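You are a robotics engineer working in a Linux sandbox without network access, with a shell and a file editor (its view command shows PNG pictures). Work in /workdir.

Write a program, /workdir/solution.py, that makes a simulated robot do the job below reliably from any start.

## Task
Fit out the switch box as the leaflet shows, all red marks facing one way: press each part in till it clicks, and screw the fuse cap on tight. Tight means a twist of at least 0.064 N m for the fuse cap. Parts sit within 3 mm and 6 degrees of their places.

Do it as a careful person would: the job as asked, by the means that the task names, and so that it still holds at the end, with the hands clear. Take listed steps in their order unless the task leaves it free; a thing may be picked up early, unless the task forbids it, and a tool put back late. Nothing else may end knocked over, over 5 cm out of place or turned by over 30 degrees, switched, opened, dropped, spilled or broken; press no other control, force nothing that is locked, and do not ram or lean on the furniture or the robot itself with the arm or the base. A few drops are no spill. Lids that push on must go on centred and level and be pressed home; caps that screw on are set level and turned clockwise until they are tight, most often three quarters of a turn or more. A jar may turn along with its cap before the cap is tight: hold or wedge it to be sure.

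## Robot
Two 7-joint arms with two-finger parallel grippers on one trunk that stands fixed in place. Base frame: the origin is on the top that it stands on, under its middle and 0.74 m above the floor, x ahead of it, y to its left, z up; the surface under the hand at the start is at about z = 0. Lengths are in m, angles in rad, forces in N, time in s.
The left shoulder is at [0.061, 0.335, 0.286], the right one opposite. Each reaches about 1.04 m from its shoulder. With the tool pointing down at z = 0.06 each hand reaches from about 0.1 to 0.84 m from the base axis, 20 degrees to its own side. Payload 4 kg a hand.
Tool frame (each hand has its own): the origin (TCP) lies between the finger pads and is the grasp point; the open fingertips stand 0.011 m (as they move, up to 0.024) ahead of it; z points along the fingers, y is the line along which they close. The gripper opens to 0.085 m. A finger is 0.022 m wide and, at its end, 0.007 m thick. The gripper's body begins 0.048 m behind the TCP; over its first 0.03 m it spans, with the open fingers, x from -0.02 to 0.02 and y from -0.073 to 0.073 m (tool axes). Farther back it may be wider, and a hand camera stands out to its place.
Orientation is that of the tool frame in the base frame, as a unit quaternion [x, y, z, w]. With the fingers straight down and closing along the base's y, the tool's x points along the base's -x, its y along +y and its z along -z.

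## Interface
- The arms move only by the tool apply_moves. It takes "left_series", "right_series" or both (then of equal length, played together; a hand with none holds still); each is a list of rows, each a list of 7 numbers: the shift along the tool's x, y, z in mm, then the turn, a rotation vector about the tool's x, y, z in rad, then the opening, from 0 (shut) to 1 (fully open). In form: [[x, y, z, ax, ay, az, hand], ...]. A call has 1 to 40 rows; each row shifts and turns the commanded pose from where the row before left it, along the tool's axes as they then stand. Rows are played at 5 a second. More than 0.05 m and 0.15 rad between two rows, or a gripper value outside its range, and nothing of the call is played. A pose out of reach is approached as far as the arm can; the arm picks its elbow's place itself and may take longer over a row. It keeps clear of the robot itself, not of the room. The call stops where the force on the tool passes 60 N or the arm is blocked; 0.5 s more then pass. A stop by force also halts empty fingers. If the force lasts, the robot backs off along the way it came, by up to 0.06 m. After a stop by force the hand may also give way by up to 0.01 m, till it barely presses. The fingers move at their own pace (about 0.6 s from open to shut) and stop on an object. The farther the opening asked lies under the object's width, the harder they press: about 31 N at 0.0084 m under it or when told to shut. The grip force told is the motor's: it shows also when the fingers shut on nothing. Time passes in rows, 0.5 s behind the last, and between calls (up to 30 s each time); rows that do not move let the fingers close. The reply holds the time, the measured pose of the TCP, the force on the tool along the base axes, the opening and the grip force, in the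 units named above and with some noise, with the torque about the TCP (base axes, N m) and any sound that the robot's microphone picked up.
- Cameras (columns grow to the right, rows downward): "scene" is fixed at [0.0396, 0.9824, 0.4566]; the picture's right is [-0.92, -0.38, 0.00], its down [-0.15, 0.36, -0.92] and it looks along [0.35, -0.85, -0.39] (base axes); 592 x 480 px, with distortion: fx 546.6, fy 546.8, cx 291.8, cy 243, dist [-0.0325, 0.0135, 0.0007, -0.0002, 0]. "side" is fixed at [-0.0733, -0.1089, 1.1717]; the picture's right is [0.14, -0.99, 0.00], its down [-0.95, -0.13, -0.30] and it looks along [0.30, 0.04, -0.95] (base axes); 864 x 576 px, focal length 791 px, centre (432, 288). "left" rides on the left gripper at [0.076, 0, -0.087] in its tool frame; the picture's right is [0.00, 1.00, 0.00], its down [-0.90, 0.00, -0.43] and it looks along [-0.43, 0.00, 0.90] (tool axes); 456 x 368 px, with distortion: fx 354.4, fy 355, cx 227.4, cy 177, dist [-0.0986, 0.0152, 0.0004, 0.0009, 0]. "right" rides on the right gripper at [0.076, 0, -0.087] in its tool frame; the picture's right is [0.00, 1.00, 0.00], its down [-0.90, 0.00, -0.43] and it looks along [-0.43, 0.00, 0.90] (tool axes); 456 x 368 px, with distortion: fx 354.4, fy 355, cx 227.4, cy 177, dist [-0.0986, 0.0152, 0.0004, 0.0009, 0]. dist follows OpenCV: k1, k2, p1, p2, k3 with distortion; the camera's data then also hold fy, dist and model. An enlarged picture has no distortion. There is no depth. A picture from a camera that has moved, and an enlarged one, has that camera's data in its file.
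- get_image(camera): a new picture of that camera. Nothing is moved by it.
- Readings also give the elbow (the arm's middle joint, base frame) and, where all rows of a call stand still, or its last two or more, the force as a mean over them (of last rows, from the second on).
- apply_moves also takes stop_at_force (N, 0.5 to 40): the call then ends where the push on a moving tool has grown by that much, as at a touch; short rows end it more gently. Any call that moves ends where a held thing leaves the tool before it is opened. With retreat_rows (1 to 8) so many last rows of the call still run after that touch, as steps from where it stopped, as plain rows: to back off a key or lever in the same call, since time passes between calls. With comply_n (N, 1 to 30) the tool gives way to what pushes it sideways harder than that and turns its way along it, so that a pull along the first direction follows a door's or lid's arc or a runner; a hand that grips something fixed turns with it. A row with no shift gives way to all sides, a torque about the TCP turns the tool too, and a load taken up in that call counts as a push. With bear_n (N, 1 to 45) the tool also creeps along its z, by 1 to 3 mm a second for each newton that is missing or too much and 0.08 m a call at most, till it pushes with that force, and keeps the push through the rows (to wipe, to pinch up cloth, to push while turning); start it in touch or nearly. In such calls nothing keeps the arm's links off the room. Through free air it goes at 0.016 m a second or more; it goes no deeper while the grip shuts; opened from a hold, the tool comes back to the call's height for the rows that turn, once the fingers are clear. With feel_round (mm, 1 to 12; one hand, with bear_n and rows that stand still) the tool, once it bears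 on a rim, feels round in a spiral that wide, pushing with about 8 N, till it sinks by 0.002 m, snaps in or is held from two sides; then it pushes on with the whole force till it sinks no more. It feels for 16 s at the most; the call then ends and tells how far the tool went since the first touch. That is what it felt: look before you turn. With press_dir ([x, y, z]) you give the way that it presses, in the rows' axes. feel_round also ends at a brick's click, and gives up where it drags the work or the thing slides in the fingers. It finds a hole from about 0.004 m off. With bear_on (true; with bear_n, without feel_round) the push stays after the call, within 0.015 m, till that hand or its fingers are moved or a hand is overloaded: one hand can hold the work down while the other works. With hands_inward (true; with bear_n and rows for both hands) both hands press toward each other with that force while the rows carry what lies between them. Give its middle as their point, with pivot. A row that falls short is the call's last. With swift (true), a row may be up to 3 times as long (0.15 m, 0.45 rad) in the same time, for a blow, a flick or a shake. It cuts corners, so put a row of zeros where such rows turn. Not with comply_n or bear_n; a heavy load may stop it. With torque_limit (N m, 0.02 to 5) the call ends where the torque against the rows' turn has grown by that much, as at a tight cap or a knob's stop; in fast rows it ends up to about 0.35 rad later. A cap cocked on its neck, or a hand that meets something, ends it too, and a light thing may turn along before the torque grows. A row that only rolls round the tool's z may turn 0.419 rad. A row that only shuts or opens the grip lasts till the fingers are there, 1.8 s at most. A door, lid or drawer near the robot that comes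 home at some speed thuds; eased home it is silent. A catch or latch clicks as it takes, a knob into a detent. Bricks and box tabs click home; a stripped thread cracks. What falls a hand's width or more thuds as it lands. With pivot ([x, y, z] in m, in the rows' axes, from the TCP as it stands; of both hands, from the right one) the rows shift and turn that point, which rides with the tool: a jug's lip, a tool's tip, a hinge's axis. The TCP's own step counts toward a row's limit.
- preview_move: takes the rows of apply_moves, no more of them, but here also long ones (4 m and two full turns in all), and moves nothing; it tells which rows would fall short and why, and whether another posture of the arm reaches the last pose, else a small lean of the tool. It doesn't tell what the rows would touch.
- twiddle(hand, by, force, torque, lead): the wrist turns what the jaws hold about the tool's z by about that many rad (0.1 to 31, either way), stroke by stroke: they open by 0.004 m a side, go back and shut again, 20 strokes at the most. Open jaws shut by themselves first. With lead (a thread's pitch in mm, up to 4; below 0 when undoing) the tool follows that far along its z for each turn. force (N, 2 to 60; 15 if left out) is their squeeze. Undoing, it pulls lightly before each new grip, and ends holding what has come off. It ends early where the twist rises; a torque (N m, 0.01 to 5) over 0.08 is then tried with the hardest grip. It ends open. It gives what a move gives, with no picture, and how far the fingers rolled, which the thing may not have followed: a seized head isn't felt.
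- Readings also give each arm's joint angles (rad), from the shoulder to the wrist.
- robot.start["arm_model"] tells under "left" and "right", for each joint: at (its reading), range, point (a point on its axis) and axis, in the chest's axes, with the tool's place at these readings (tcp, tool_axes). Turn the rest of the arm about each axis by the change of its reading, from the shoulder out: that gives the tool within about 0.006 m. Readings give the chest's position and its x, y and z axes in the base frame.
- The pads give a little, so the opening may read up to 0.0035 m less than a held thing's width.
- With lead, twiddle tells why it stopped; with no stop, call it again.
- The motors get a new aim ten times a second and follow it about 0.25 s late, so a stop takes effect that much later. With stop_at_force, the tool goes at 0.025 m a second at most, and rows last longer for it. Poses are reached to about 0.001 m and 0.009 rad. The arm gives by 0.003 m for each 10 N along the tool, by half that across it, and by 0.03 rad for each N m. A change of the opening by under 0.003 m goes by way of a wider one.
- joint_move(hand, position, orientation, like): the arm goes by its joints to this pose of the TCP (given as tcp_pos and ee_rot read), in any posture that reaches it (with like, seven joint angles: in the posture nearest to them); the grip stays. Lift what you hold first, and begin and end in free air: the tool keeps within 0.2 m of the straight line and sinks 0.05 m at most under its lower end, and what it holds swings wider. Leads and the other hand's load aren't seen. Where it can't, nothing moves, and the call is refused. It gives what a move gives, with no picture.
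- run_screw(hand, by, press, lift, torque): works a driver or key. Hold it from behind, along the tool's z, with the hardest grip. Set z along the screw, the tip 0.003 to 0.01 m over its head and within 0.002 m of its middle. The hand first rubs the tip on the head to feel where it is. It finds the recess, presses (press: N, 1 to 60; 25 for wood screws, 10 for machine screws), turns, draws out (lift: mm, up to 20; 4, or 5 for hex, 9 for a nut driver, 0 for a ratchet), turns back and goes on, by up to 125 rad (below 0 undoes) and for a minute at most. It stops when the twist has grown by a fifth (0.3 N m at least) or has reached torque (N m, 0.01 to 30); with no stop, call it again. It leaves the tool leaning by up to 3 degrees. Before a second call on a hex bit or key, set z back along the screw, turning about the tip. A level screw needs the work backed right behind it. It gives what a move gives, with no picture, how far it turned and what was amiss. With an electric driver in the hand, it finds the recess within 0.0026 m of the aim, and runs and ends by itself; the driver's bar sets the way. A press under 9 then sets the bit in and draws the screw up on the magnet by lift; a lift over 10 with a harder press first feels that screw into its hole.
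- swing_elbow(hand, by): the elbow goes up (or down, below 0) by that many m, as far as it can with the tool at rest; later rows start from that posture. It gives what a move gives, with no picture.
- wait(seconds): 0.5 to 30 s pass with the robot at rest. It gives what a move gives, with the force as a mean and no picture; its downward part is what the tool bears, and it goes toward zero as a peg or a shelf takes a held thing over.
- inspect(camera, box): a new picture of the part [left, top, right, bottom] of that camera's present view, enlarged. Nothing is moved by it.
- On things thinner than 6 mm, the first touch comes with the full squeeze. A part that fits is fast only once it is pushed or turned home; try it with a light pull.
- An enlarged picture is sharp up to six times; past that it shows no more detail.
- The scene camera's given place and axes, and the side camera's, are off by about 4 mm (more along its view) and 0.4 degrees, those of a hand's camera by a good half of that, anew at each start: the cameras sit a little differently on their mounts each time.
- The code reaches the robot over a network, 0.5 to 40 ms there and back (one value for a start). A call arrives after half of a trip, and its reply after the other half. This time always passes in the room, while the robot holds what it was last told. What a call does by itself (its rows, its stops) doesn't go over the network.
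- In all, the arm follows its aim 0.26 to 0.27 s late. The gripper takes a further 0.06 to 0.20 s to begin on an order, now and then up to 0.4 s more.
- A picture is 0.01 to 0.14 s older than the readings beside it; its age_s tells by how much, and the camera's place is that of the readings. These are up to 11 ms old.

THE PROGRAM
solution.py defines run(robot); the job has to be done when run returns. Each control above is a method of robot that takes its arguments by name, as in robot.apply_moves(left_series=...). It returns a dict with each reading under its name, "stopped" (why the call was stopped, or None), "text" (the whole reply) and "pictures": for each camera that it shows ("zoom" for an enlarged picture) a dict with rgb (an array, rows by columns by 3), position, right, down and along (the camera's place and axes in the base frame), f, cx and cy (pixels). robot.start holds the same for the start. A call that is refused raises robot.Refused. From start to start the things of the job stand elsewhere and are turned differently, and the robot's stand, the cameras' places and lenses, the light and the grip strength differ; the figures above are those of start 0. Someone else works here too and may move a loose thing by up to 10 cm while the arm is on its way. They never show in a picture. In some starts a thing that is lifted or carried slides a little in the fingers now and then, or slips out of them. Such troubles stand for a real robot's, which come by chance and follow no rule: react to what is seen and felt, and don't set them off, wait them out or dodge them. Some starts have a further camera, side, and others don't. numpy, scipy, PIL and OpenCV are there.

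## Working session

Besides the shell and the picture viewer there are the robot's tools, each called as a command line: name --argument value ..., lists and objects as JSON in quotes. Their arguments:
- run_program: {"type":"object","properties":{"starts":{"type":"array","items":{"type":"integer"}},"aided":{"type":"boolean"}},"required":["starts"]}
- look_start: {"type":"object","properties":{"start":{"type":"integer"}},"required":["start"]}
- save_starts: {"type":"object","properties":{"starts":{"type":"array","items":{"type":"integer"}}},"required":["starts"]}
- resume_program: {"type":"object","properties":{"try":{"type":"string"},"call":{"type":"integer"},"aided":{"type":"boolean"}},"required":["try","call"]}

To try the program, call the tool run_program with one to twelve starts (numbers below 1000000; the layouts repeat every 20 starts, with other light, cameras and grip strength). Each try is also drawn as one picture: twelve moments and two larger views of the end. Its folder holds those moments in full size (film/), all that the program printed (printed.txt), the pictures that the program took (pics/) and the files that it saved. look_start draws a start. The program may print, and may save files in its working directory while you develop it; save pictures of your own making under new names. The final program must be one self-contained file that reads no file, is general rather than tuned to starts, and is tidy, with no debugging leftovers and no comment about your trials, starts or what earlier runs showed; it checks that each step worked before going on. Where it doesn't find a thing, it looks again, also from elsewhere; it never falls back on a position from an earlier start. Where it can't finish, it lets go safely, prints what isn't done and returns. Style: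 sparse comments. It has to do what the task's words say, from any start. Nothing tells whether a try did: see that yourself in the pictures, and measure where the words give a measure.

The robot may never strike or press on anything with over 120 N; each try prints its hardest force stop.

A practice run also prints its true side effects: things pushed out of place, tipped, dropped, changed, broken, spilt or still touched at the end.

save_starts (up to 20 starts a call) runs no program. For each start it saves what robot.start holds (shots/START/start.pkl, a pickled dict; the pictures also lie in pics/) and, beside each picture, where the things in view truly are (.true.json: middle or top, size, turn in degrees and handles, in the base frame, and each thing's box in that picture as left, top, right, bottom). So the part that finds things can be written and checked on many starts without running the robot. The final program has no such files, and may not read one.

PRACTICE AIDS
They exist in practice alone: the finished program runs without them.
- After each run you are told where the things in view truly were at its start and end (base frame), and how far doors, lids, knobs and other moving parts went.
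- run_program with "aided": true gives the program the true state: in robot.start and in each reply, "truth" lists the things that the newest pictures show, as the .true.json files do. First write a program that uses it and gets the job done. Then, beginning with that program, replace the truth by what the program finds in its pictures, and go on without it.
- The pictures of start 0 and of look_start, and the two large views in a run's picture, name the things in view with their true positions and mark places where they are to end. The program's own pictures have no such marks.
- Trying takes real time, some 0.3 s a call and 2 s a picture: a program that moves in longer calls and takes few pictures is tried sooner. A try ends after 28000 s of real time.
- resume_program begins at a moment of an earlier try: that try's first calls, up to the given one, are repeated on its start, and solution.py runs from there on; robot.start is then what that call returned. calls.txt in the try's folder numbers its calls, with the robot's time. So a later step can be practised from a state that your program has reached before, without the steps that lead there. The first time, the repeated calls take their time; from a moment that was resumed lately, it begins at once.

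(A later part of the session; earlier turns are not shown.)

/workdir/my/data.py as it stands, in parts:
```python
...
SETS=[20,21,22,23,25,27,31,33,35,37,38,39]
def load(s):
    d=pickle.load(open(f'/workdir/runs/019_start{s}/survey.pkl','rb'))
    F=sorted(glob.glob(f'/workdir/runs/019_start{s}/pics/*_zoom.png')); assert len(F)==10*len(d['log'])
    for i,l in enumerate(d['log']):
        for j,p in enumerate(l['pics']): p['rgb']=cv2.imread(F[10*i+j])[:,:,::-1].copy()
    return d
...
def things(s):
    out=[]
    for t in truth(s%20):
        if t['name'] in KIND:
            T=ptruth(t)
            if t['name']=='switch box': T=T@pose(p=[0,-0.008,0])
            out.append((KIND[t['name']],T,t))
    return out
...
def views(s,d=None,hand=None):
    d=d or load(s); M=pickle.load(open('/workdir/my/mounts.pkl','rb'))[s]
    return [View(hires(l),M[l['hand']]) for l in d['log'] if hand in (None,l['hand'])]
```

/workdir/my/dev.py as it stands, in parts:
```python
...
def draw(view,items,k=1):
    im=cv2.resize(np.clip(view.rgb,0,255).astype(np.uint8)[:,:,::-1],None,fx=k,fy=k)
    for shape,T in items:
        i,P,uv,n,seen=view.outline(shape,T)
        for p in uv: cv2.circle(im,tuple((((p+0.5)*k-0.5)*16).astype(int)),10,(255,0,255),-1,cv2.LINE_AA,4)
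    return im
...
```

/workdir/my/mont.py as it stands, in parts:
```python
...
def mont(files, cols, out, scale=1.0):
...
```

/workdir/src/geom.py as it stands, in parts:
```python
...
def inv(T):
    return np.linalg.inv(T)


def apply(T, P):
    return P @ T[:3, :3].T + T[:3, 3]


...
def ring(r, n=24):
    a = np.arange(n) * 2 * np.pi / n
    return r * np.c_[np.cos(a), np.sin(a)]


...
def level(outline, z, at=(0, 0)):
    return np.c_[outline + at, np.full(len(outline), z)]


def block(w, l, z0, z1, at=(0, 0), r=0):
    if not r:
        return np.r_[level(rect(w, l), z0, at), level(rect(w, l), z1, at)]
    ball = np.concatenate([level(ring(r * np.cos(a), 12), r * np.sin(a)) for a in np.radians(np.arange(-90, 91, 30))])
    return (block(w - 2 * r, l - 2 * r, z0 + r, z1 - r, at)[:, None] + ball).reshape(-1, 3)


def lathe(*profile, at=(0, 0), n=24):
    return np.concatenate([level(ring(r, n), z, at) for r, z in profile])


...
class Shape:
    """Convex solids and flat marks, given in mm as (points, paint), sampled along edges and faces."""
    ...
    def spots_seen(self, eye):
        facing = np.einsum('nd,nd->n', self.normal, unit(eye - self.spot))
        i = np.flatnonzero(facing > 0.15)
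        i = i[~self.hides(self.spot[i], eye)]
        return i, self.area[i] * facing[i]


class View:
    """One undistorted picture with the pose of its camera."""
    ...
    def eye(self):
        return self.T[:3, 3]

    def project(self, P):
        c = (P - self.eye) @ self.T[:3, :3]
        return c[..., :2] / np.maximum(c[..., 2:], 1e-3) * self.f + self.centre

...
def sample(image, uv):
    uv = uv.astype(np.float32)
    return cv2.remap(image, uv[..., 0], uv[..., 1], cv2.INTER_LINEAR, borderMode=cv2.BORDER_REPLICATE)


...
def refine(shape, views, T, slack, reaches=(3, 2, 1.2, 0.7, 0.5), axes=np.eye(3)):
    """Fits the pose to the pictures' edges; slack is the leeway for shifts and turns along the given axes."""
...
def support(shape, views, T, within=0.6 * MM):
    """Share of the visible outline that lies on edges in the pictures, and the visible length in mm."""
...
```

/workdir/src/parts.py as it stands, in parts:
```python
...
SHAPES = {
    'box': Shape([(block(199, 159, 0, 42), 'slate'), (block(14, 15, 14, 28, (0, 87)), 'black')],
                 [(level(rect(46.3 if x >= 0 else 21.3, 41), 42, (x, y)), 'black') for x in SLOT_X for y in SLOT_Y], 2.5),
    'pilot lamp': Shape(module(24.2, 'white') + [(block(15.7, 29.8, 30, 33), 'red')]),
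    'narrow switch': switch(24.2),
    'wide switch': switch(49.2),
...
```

View /workdir/my/m1.png

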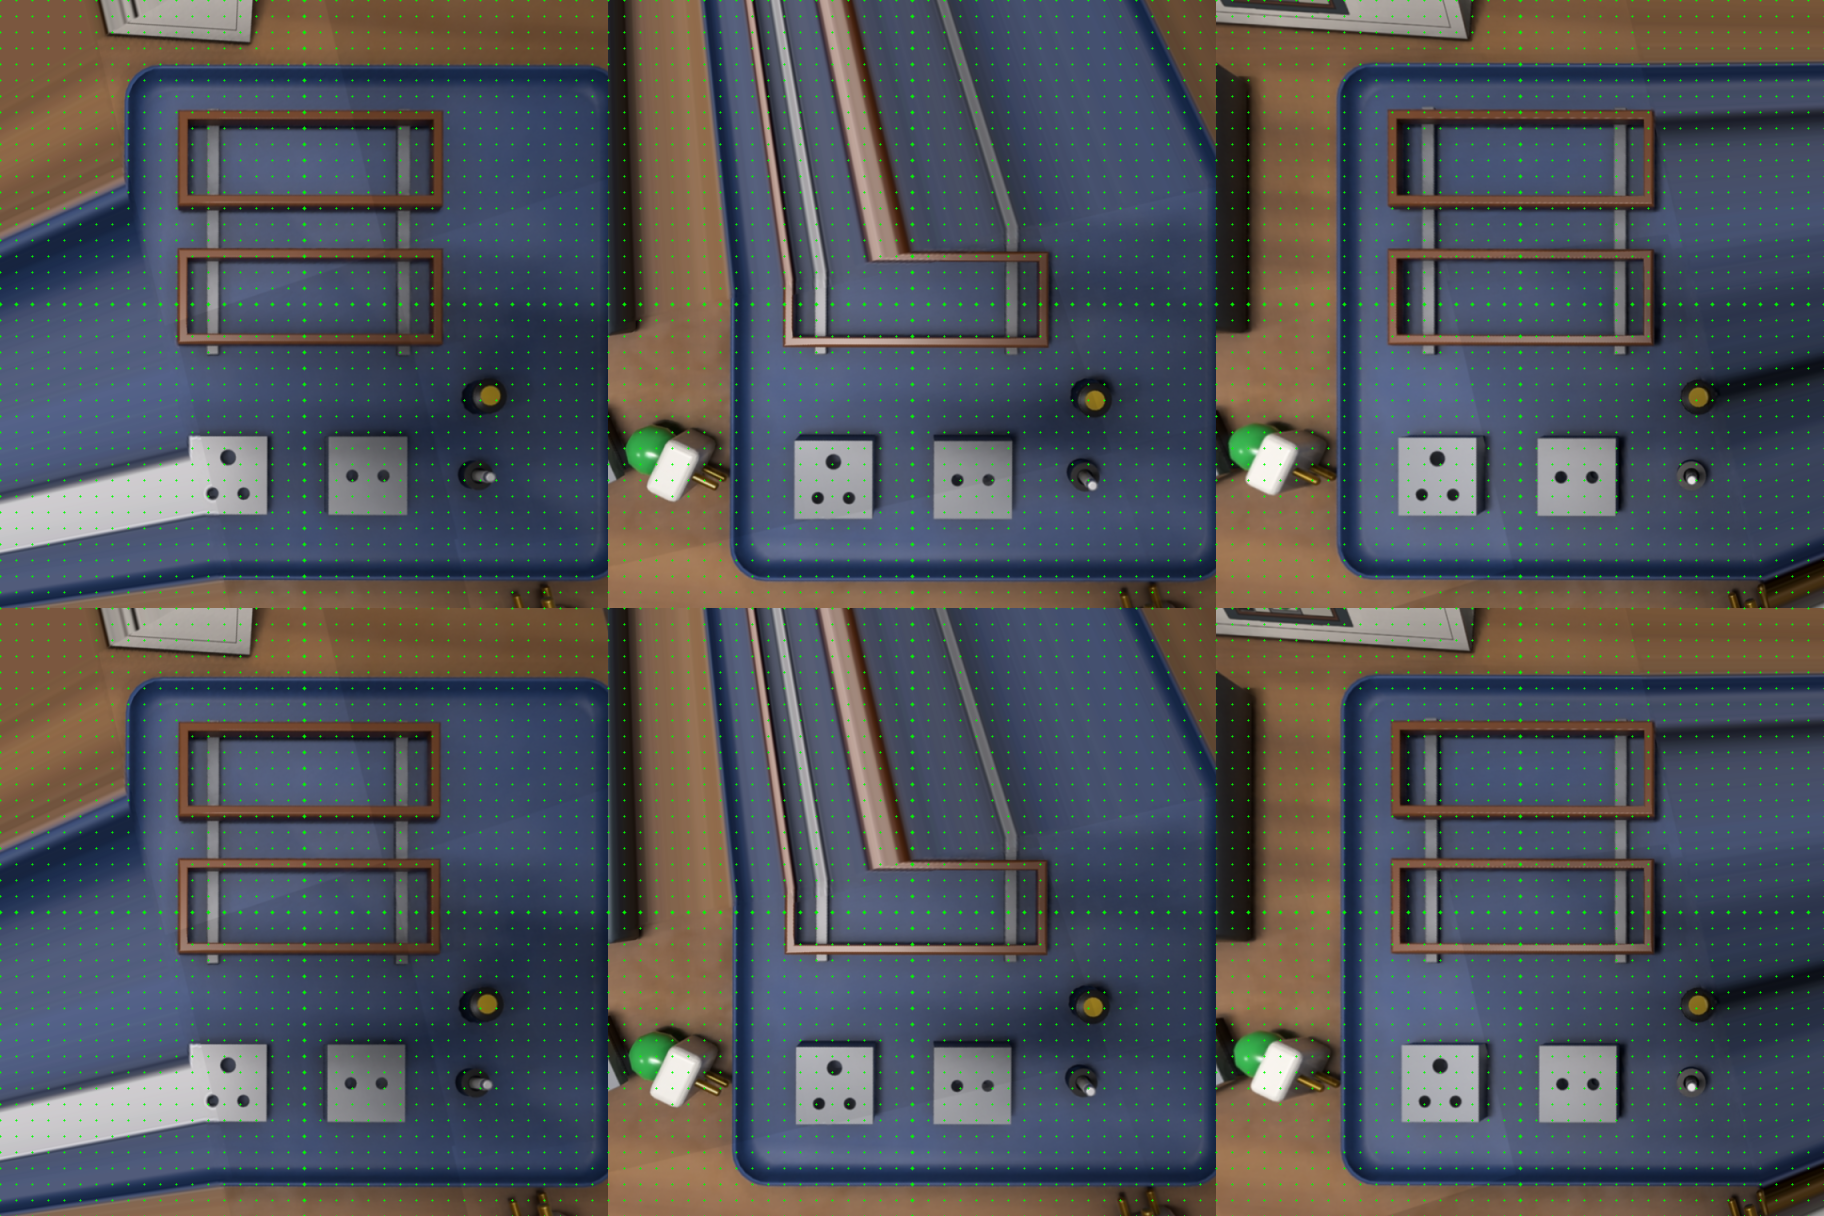

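```bash
cd /workdir/my && cat > t7.py <<'EOF'
from data import *
import warnings; warnings.simplefilter('ignore')
M=pickle.load(open('/workdir/my/mounts.pkl','rb'))
xs=np.arange(0.85,-0.2,-0.0025); ys=np.arange(0.9,-1.0,-0.0025)
P=np.stack([*np.meshgrid(xs,ys,indexing='ij'),np.zeros((len(xs),len(ys)))],-1)
ims=[]
for s in SETS:
    d=load(s); st=[]
    for l in d['log']:
        v=View(l['pics'][0],M[s][l['hand']]); uv=v.project(P)
        ok=((uv>0)&(uv<v.size-1)).all(-1)&~((uv[...,1]>225)&(abs(uv[...,0]-228)>108))
        st.append(np.where(ok[...,None],sample(v.rgb,uv),np.nan))
    im=np.nan_to_num(np.nanmedian(st,0)).astype(np.uint8)[:,:,::-1].copy()
    for x in np.arange(-0.2,0.9,0.1):
        for y in np.arange(-1,0.95,0.1): cv2.circle(im,(int((0.9-y)/0.0025),int((0.85-x)/0.0025)),3 if abs(x)<.01 or abs(y)<.01 else 1,(0,255,0),-1)
    cv2.putText(im,str(s),(5,30),0,1,(255,255,255),2); ims.append(im)
mont(ims,3,'m1.png',0.85)
EOF
time python3 t7.py
```

```text
real	0m11.639s
user	0m11.385s
sys	0m0.563s
```

View /workdir/my/m1.png

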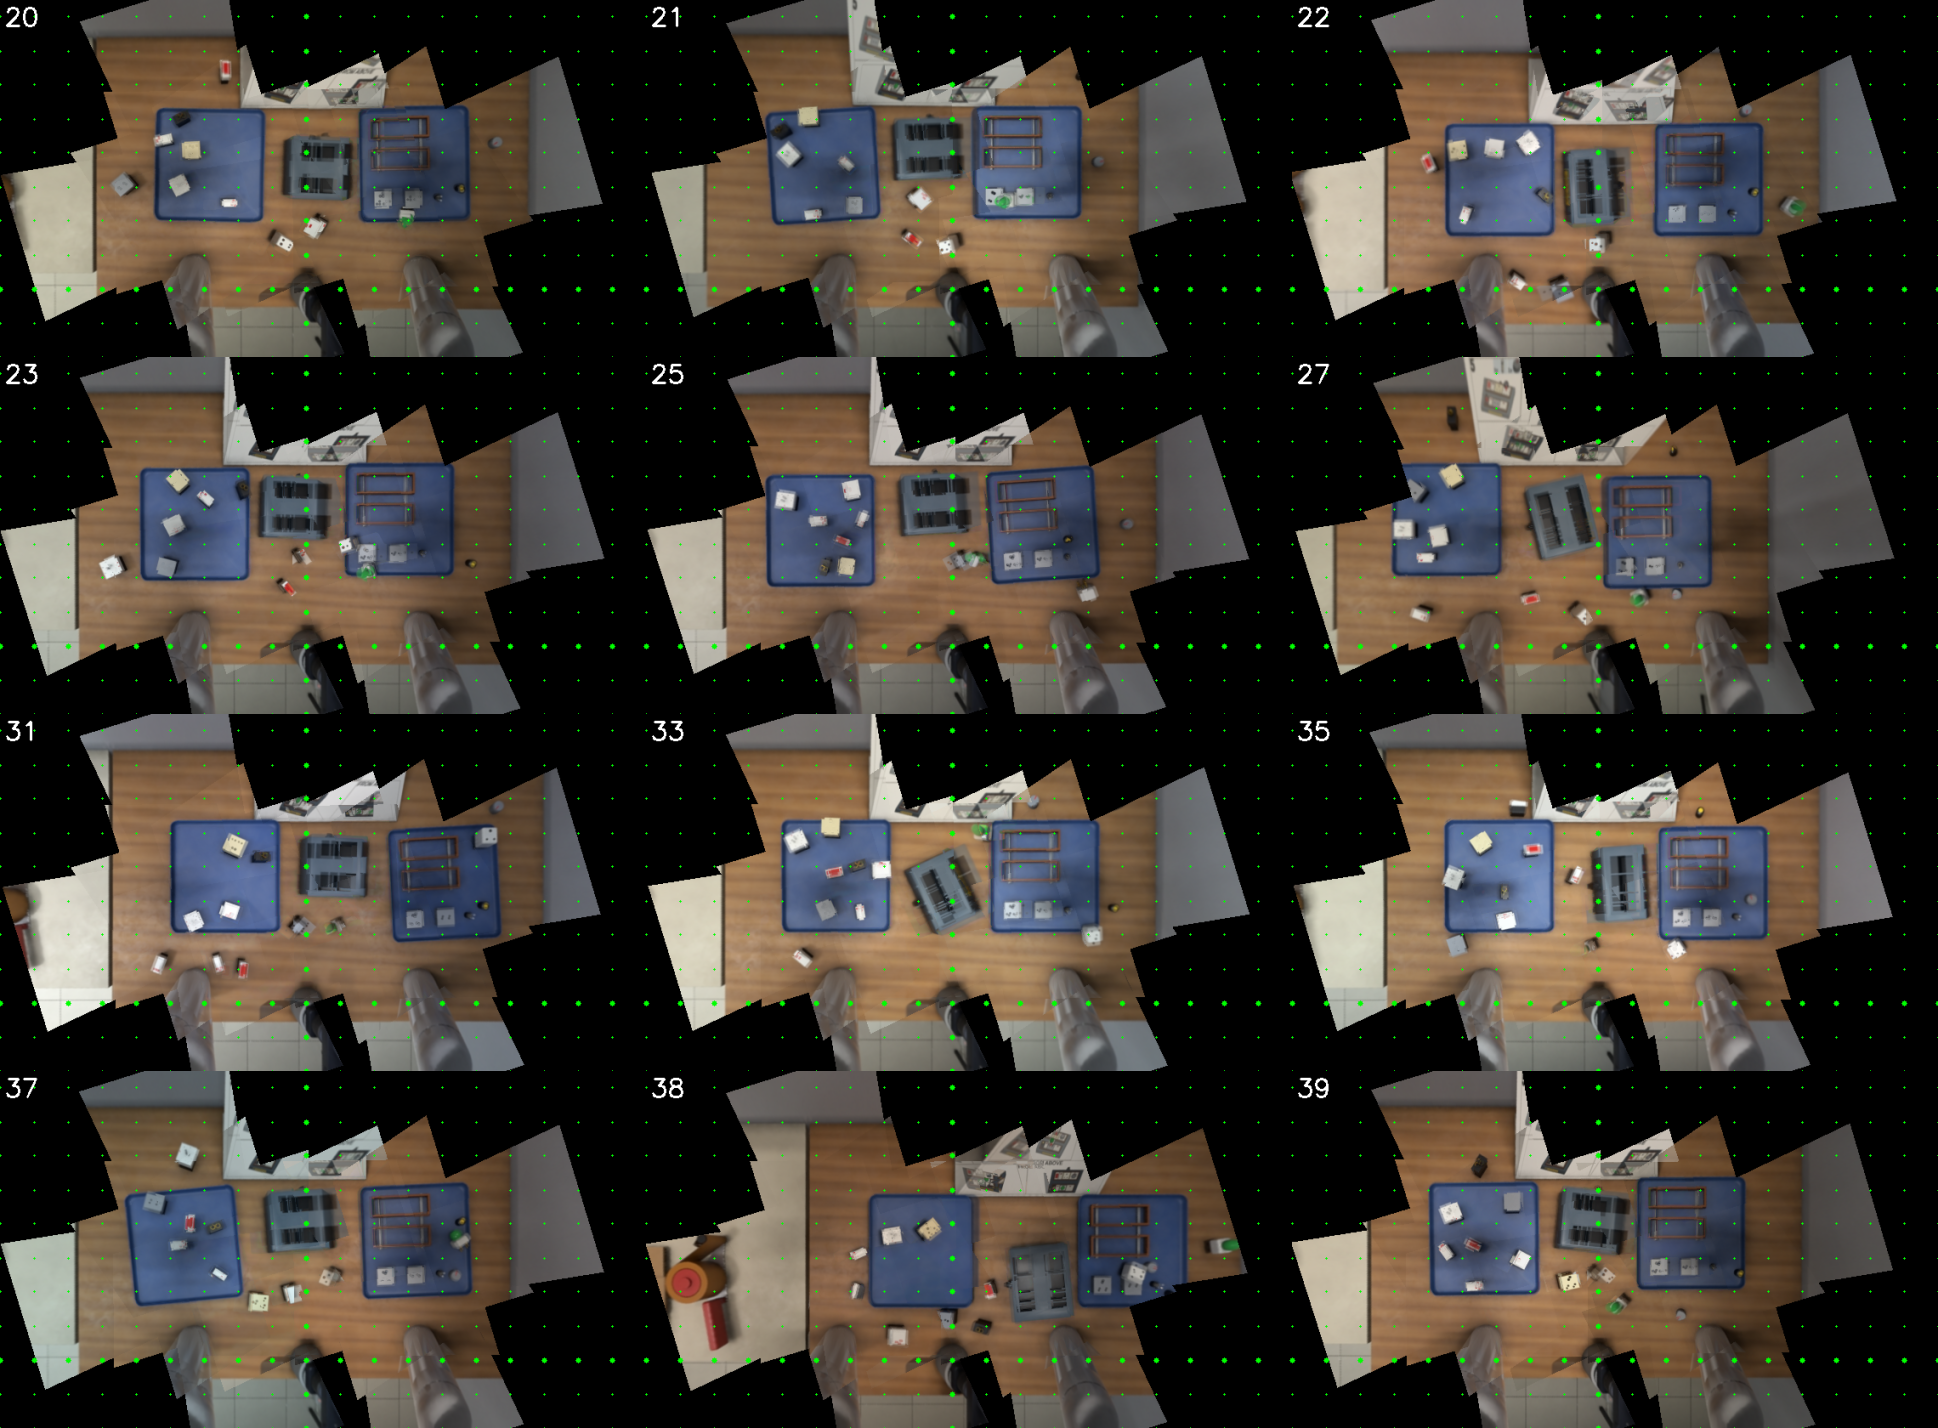

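```bash
cd /workdir/my && cat > t8.py <<'EOF'
from data import *
from parts import *
def pole():
    tube=np.r_[level(ring(21,12),75,(-0,0)),level(ring(21,12),500,(-130,0))]
    return Shape([(lathe((50,0),(50,45)),'black'),(lathe((34,45),(34,80)),'black'),(block(200,60,75,100,(-10,0)),'black')],step=4)
PO=pole()
ims=[]
for s in (20,22,27,38):
    d=load(s)
    for c in ('scene','side'):
        if c in d['start']['pictures']:
            v=View(d['start']['pictures'][c]); uv=v.project(np.array([0,0,0.1])); k=3
            im=draw(v,[(PO,np.eye(4))],k); x,y=(uv*k).astype(int); im=cv2.copyMakeBorder(im,400,400,400,400,0); ims.append(im[y+100:y+700,x+150:x+650])
for v in views(25):
    uv=v.project(np.array([0,0,0.05]))
    if (uv>-50).all() and (uv<v.size+50).all():
        im=draw(v,[(PO,np.eye(4))],1); x,y=uv.astype(int); im=cv2.copyMakeBorder(im,400,400,400,400,0); ims.append(im[y+100:y+700,x+150:x+650])
mont(ims,4,'m1.png',0.9)
EOF
time python3 t8.py
```

```text
real	0m3.616s
user	0m4.030s
sys	0m0.339s
```

View /workdir/my/m1.png

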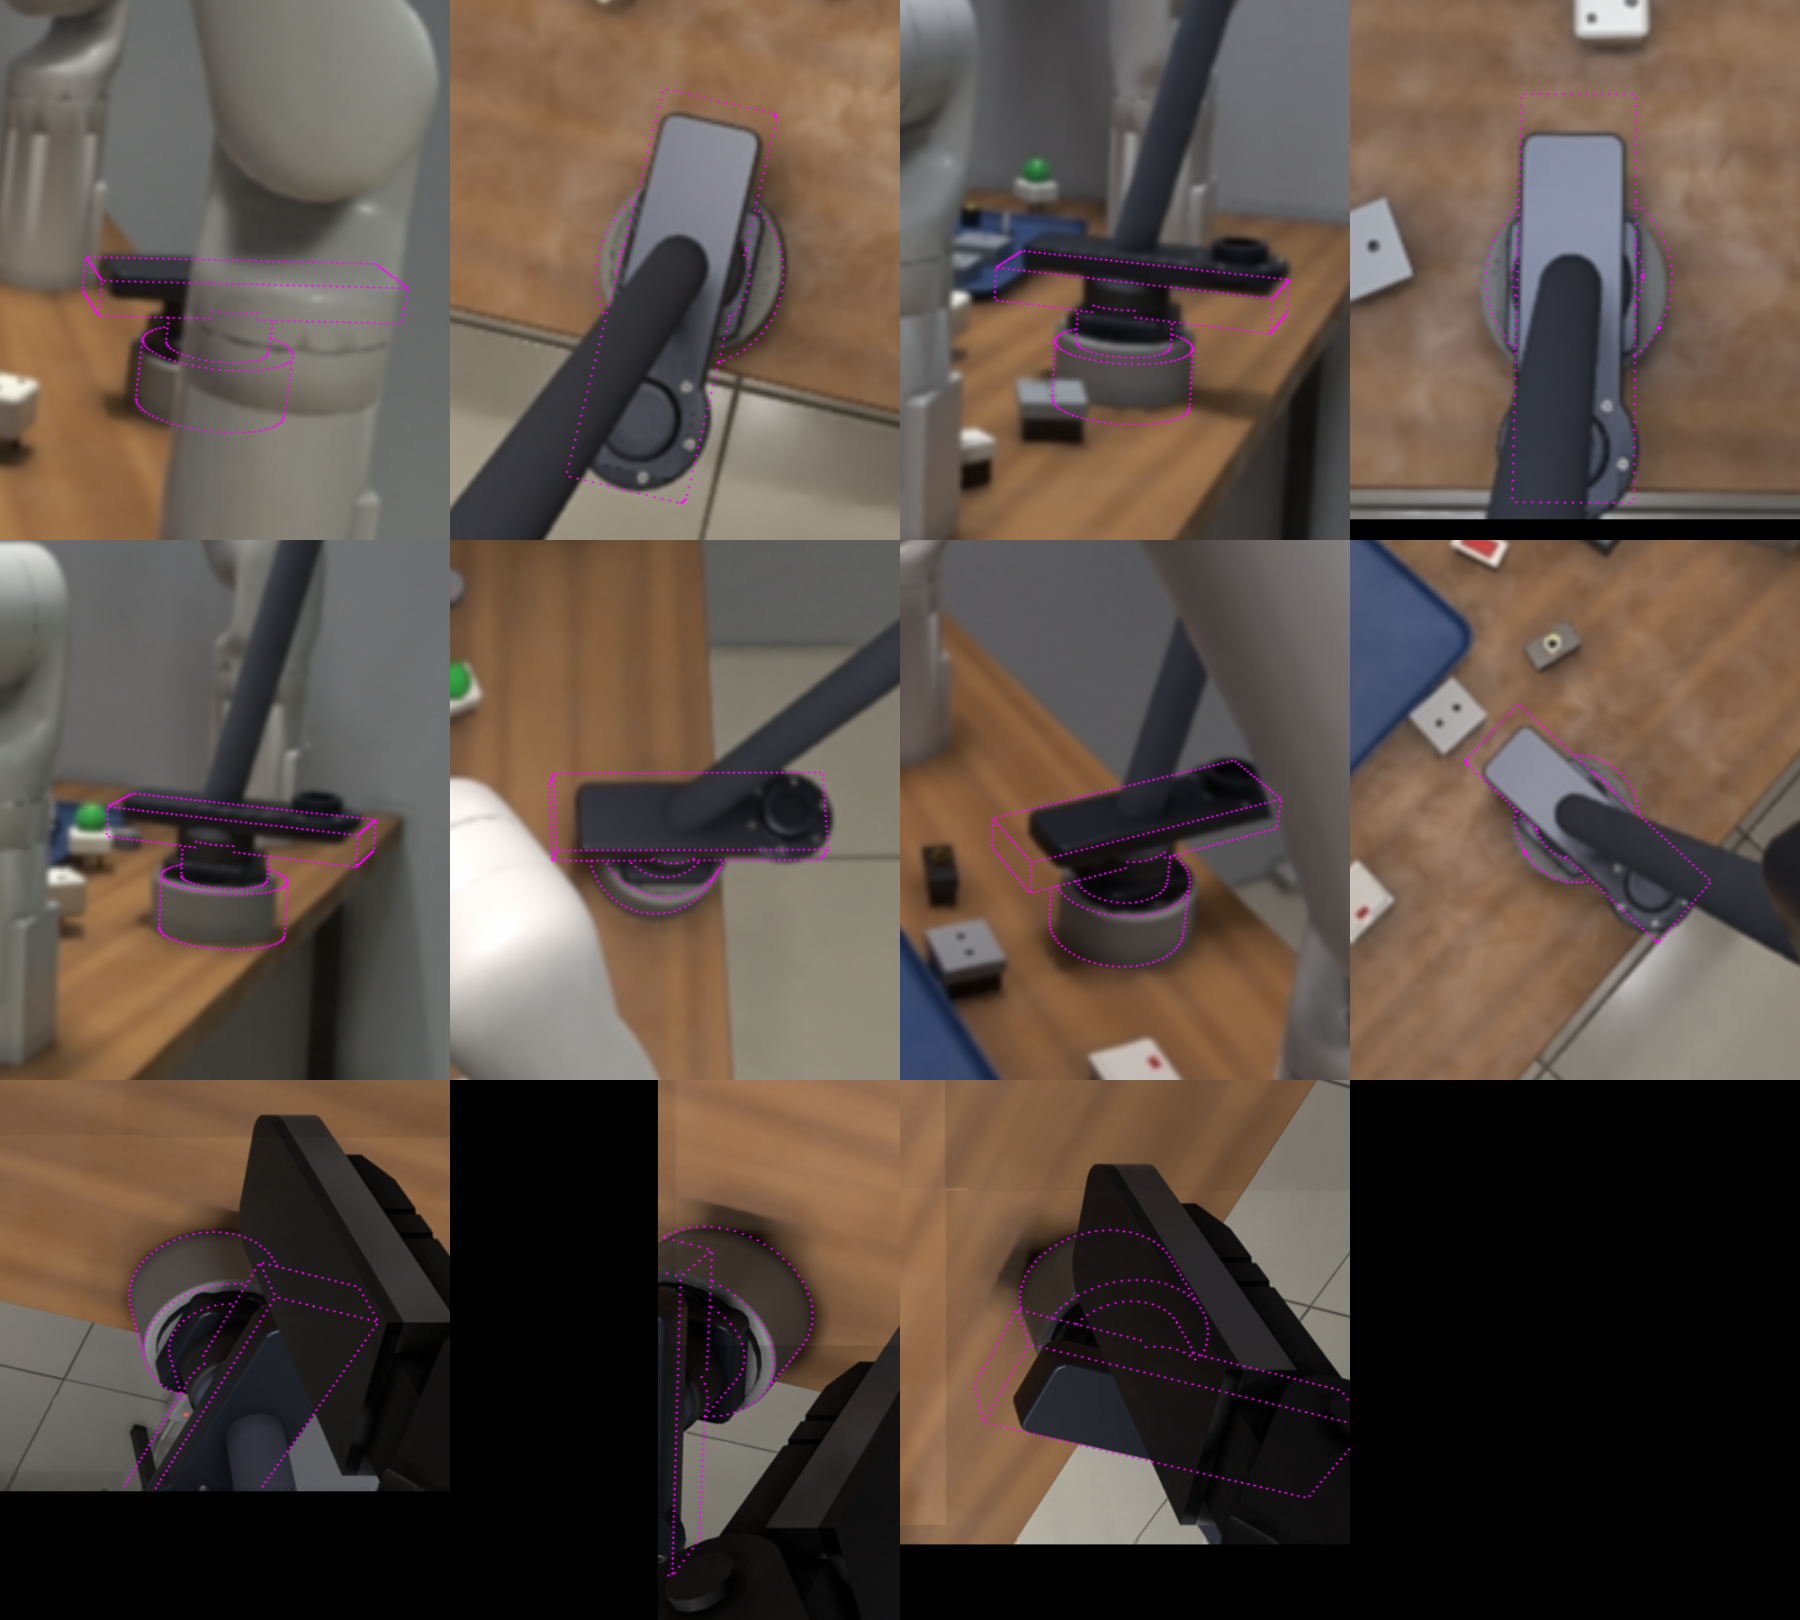

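```bash
cd /workdir/my && cat > t9.py <<'EOF'
from data import *
from parts import *
from collections import defaultdict
def feat(c):
    c=np.log(c+12.); return np.stack([c.mean(-1),c[...,0]-c[...,2],c[...,1]-(c[...,0]+c[...,2])/2],-1)
D=defaultdict(list)
for s in SETS:
    d=load(s); V=views(s,d)
    for l,v in zip(d['log'],V):
        v.blockers=[]
        F=feat(v.rgb); wood=(F[...,1]>0.4)&(F[...,1]<1.2)&(abs(F[...,2])<0.12); blue=(F[...,1]<-0.35)&(abs(F[...,2])<0.2)
        w=np.median(F[wood],0); D['wood'].append(np.c_[F[wood][::400],np.full(len(F[wood][::400]),s)])
        if blue.sum()>1000: D['blue'].append(np.c_[F[blue][::400],np.full(len(F[blue][::400]),s)])
        for k,T,t in things(s):
            if t['tilt']: continue
            sh=SHAPES[k]; uv=v.project(apply(T,sh.corners))
            if not(((uv>0)&(uv<v.size-1)).all() and not ((uv[:,1]>660)&(abs(uv[:,0]-684)>300)).any()): continue
            T=refine(sh,[v],T,[.002,.002,1e-4,1e-4,1e-4,.03],(1.5,1,.6))
            if support(sh,[v],T)[0]<0.4: continue
            i,a=sh.spots_seen(apply(inv(T),v.eye))
            c=sample(F,v.project(apply(T,sh.spot[i]))[None])[0]
            for p in set(sh.paint[i]):
                for up in (0,1):
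                    m=(sh.paint[i]==p)&((sh.normal[i,2]>0.5)==up)
                    if m.sum()>2: D[p+('^' if up else '|')+(k[:5] if p in('black','red','grey','steel','hole') else '')].append([[*np.median(c[m],0),s]])
for k in sorted(D):
    A=np.concatenate(D[k]); print(f'{k:14s}',len(A),*[np.percentile(A[:,j],[1,10,50,90,99]).round(2) for j in range(3)])
for k in ('wood','blue','white^'):
    A=np.concatenate(D[k]); print(k,*[np.median(A[A[:,3]==s,:3],0).round(2) for s in SETS])
pickle.dump(dict(D),open('colours.pkl','wb'))
EOF
time python3 t9.py
```

```text
black^box      11 [3.47 3.47 3.59 4.27 4.47] [-0.32 -0.31 -0.06  0.    0.05] [-0.01 -0.01  0.    0.02  0.03]
black^fuse     47 [3.47 3.65 4.07 4.68 5.05] [-0.12 -0.1  -0.01  0.09  0.27] [-0.03 -0.02 -0.01  0.01  0.02]
black|box      3 [3.65 3.69 3.85 3.89 3.9 ] [0.39 0.4  0.41 0.51 0.54] [-0.01 -0.01 -0.01  0.01  0.01]
black|fan r    21 [3.03 3.09 3.39 3.64 3.89] [-0.67 -0.61 -0.48 -0.29  0.38] [-0.1  -0.09 -0.07 -0.05  0.02]
black|fuse     43 [3.08 3.18 3.56 3.81 3.99] [-0.84 -0.67 -0.52  0.54  0.61] [-0.09 -0.08 -0.06  0.02  0.02]
black|narro    58 [3.04 3.18 3.53 3.9  4.37] [-0.65 -0.59 -0.44  0.57  0.61] [-0.1  -0.09 -0.05  0.01  0.03]
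black|pilot    30 [3.19 3.29 3.47 3.84 4.06] [-0.72 -0.63  0.53  0.7   0.72] [-0.08 -0.06  0.01  0.04  0.04]
black|three    32 [3.15 3.22 3.49 3.84 3.92] [-0.65 -0.63 -0.5   0.52  0.69] [-0.09 -0.08 -0.06  0.02  0.06]
black|two-p    21 [3.12 3.17 3.32 3.49 4.01] [-0.7  -0.66  0.27  0.54  0.57] [-0.09 -0.07 -0.03  0.02  0.02]
black|wide     31 [2.96 3.13 3.49 3.85 4.23] [-0.68 -0.61 -0.4   0.64  0.66] [-0.09 -0.08 -0.06  0.05  0.07]
blue           63818 [3.6  4.14 4.59 4.83 5.02] [-0.87 -0.69 -0.46 -0.37 -0.35] [-0.09 -0.08 -0.06 -0.04 -0.03]
brass^         30 [3.92 4.11 4.8  5.38 5.51] [0.01 0.48 0.97 1.09 1.12] [0.02 0.21 0.29 0.33 0.34]
brass|         27 [3.12 3.16 3.54 4.26 4.56] [0.31 0.4  0.53 0.75 0.86] [0.   0.04 0.09 0.23 0.28]
brown^         30 [3.88 4.2  4.44 4.64 4.76] [0.28 0.44 0.65 0.8  0.84] [-0.1  -0.06 -0.04 -0.03 -0.02]
brown|         30 [3.61 3.74 3.87 4.1  4.32] [-0.24  0.04  0.13  0.26  0.41] [-0.17 -0.17 -0.15 -0.13 -0.06]
cream^         34 [5.2  5.23 5.28 5.46 5.52] [0.13 0.19 0.24 0.31 0.35] [0.04 0.05 0.08 0.09 0.1 ]
cream|         32 [4.28 4.45 4.61 4.84 4.9 ] [-0.01  0.01  0.1   0.47  0.64] [-0.02  0.02  0.04  0.06  0.09]
green^         10 [4.29 4.51 4.6  4.8  4.9 ] [-0.32 -0.29 -0.25 -0.12 -0.09] [0.73 0.73 0.81 0.84 0.84]
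green|         10 [4.06 4.12 4.25 4.53 4.53] [-0.11 -0.08 -0.01  0.11  0.12] [0.32 0.33 0.4  0.6  0.6 ]
grey^knob      16 [4.5  4.58 4.83 5.01 5.08] [-0.09 -0.07 -0.03  0.02  0.03] [-0.02 -0.02 -0.    0.    0.01]
grey^two-p     25 [4.97 4.98 5.06 5.18 5.25] [-0.18 -0.11 -0.05 -0.02 -0.02] [-0.02 -0.01  0.    0.01  0.02]
grey|knob      16 [3.73 3.79 3.96 4.13 4.33] [-0.21 -0.19 -0.    0.33  0.38] [-0.06 -0.05 -0.03 -0.01 -0.  ]
grey|two-p     22 [3.97 4.02 4.22 4.42 4.45] [-0.43 -0.36 -0.1   0.23  0.25] [-0.06 -0.05 -0.03 -0.01  0.05]
hole^adapt     14 [3.76 4.08 4.22 4.64 4.69] [-0.1  -0.08  0.03  0.08  0.1 ] [-0.01 -0.01 -0.    0.01  0.02]
hole^fan r     24 [5.17 5.21 5.43 5.54 5.56] [-0.08 -0.03  0.03  0.1   0.12] [-0.   -0.    0.01  0.02  0.03]
hole^fuse      30 [2.6  2.71 3.19 3.57 4.06] [0.06 0.16 0.76 1.2  1.45] [-0.19  0.01  0.11  0.27  0.36]
hole^three     34 [3.92 4.1  4.28 4.4  4.52] [0.14 0.29 0.38 0.52 0.6 ] [0.03 0.09 0.11 0.13 0.15]
hole^two-p     25 [3.57 3.59 3.85 4.04 4.25] [-0.23 -0.18 -0.09 -0.05 -0.01] [-0.02 -0.02 -0.    0.01  0.02]
pin|           10 [3.07 3.09 3.22 3.54 3.8 ] [-0.17  0.4   0.78  0.9   0.93] [-0.05 -0.04 -0.01  0.01  0.03]
red^fan r      24 [4.28 4.43 4.67 5.01 5.19] [0.45 0.48 0.85 1.12 1.31] [-0.56 -0.47 -0.39 -0.25 -0.18]
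red^knob       16 [4.08 4.13 4.33 4.62 4.85] [0.38 0.88 1.1  1.2  1.22] [-0.59 -0.57 -0.52 -0.41 -0.17]
red^narro      71 [4.22 4.36 4.66 5.13 5.45] [0.17 0.45 0.89 1.4  1.5 ] [-0.7  -0.6  -0.42 -0.22 -0.07]
red^pilot      35 [4.13 4.29 4.49 4.76 4.94] [0.5  0.71 1.23 1.52 1.69] [-0.7  -0.68 -0.58 -0.35 -0.2 ]
red^wide       38 [4.15 4.33 4.71 5.22 5.33] [0.31 0.36 1.   1.36 1.52] [-0.69 -0.62 -0.46 -0.2  -0.13]
red|pilot      31 [3.92 4.29 4.66 4.9  5.04] [0.25 0.36 0.51 0.68 0.93] [-0.42 -0.32 -0.22 -0.12 -0.11]
slate^         11 [4.6  4.61 4.66 4.73 4.91] [-0.33 -0.28 -0.21 -0.13 -0.13] [-0.01 -0.    0.01  0.02  0.03]
slate|         9 [3.84 3.9  4.02 4.11 4.14] [-0.08 -0.08  0.06  0.15  0.18] [-0.02 -0.02 -0.01  0.    0.01]
steel^fan r    24 [4.8  4.87 5.12 5.34 5.47] [-0.09 -0.02  0.03  0.1   0.12] [-0.01 -0.01  0.    0.02  0.03]
steel^fuse     17 [4.45 4.5  4.87 5.24 5.32] [-0.11 -0.1  -0.02  0.    0.04] [-0.02 -0.02 -0.01  0.    0.01]
steel|fan r    23 [4.4  4.54 4.88 5.05 5.09] [-0.09 -0.04  0.04  0.11  0.12] [-0.01 -0.    0.02  0.02  0.04]
steel|fuse     14 [3.8  4.04 4.22 4.5  4.6 ] [-0.06 -0.04  0.02  0.06  0.07] [-0.01 -0.01  0.    0.01  0.02]
white^         192 [4.91 5.17 5.41 5.55 5.58] [-0.09 -0.03  0.03  0.08  0.12] [-0.01 -0.    0.01  0.02  0.04]
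white|         167 [4.31 4.44 4.65 4.86 5.02] [-0.3  -0.21 -0.02  0.35  0.41] [-0.05 -0.03 -0.01  0.01  0.03]
wood           115791 [3.72 4.32 4.69 4.89 5.04] [0.41 0.46 0.56 0.65 0.73] [-0.04 -0.    0.02  0.05  0.06]
yellow^        17 [4.46 4.49 4.65 4.78 4.88] [1.22 1.24 1.31 1.4  1.42] [0.43 0.46 0.5  0.53 0.54]
wood [4.68 0.58 0.03] [4.68 0.55 0.03] [4.73 0.54 0.02] [4.71 0.52 0.02] [4.68 0.56 0.01] [4.63 0.6  0.02] [4.73 0.49 0.01] [4.83 0.54 0.03] [4.89 0.55 0.03] [4.68 0.53 0.03] [4.54 0.58 0.01] [4.65 0.62 0.02]
blue [ 4.55 -0.42 -0.05] [ 4.57 -0.45 -0.05] [ 4.62 -0.43 -0.07] [ 4.6  -0.47 -0.07] [ 4.55 -0.43 -0.08] [ 4.52 -0.44 -0.06] [ 4.64 -0.53 -0.08] [ 4.71 -0.44 -0.06] [ 4.75 -0.44 -0.06] [ 4.6  -0.53 -0.04] [ 4.48 -0.47 -0.07] [ 4.53 -0.41 -0.07]
white^ [5.43 0.06 0.02] [5.35 0.01 0.02] [5.42 0.04 0.  ] [ 5.45 -0.01  0.01] [5.3  0.03 0.  ] [5.37 0.07 0.01] [ 5.5  -0.03 -0.  ] [5.46 0.02 0.01] [ 5.54 -0.01  0.01] [ 5.43 -0.09  0.03] [5.34 0.12 0.  ] [5.34 0.06 0.01]
real	0m23.200s
user	0m28.415s
sys	0m0.633s
```

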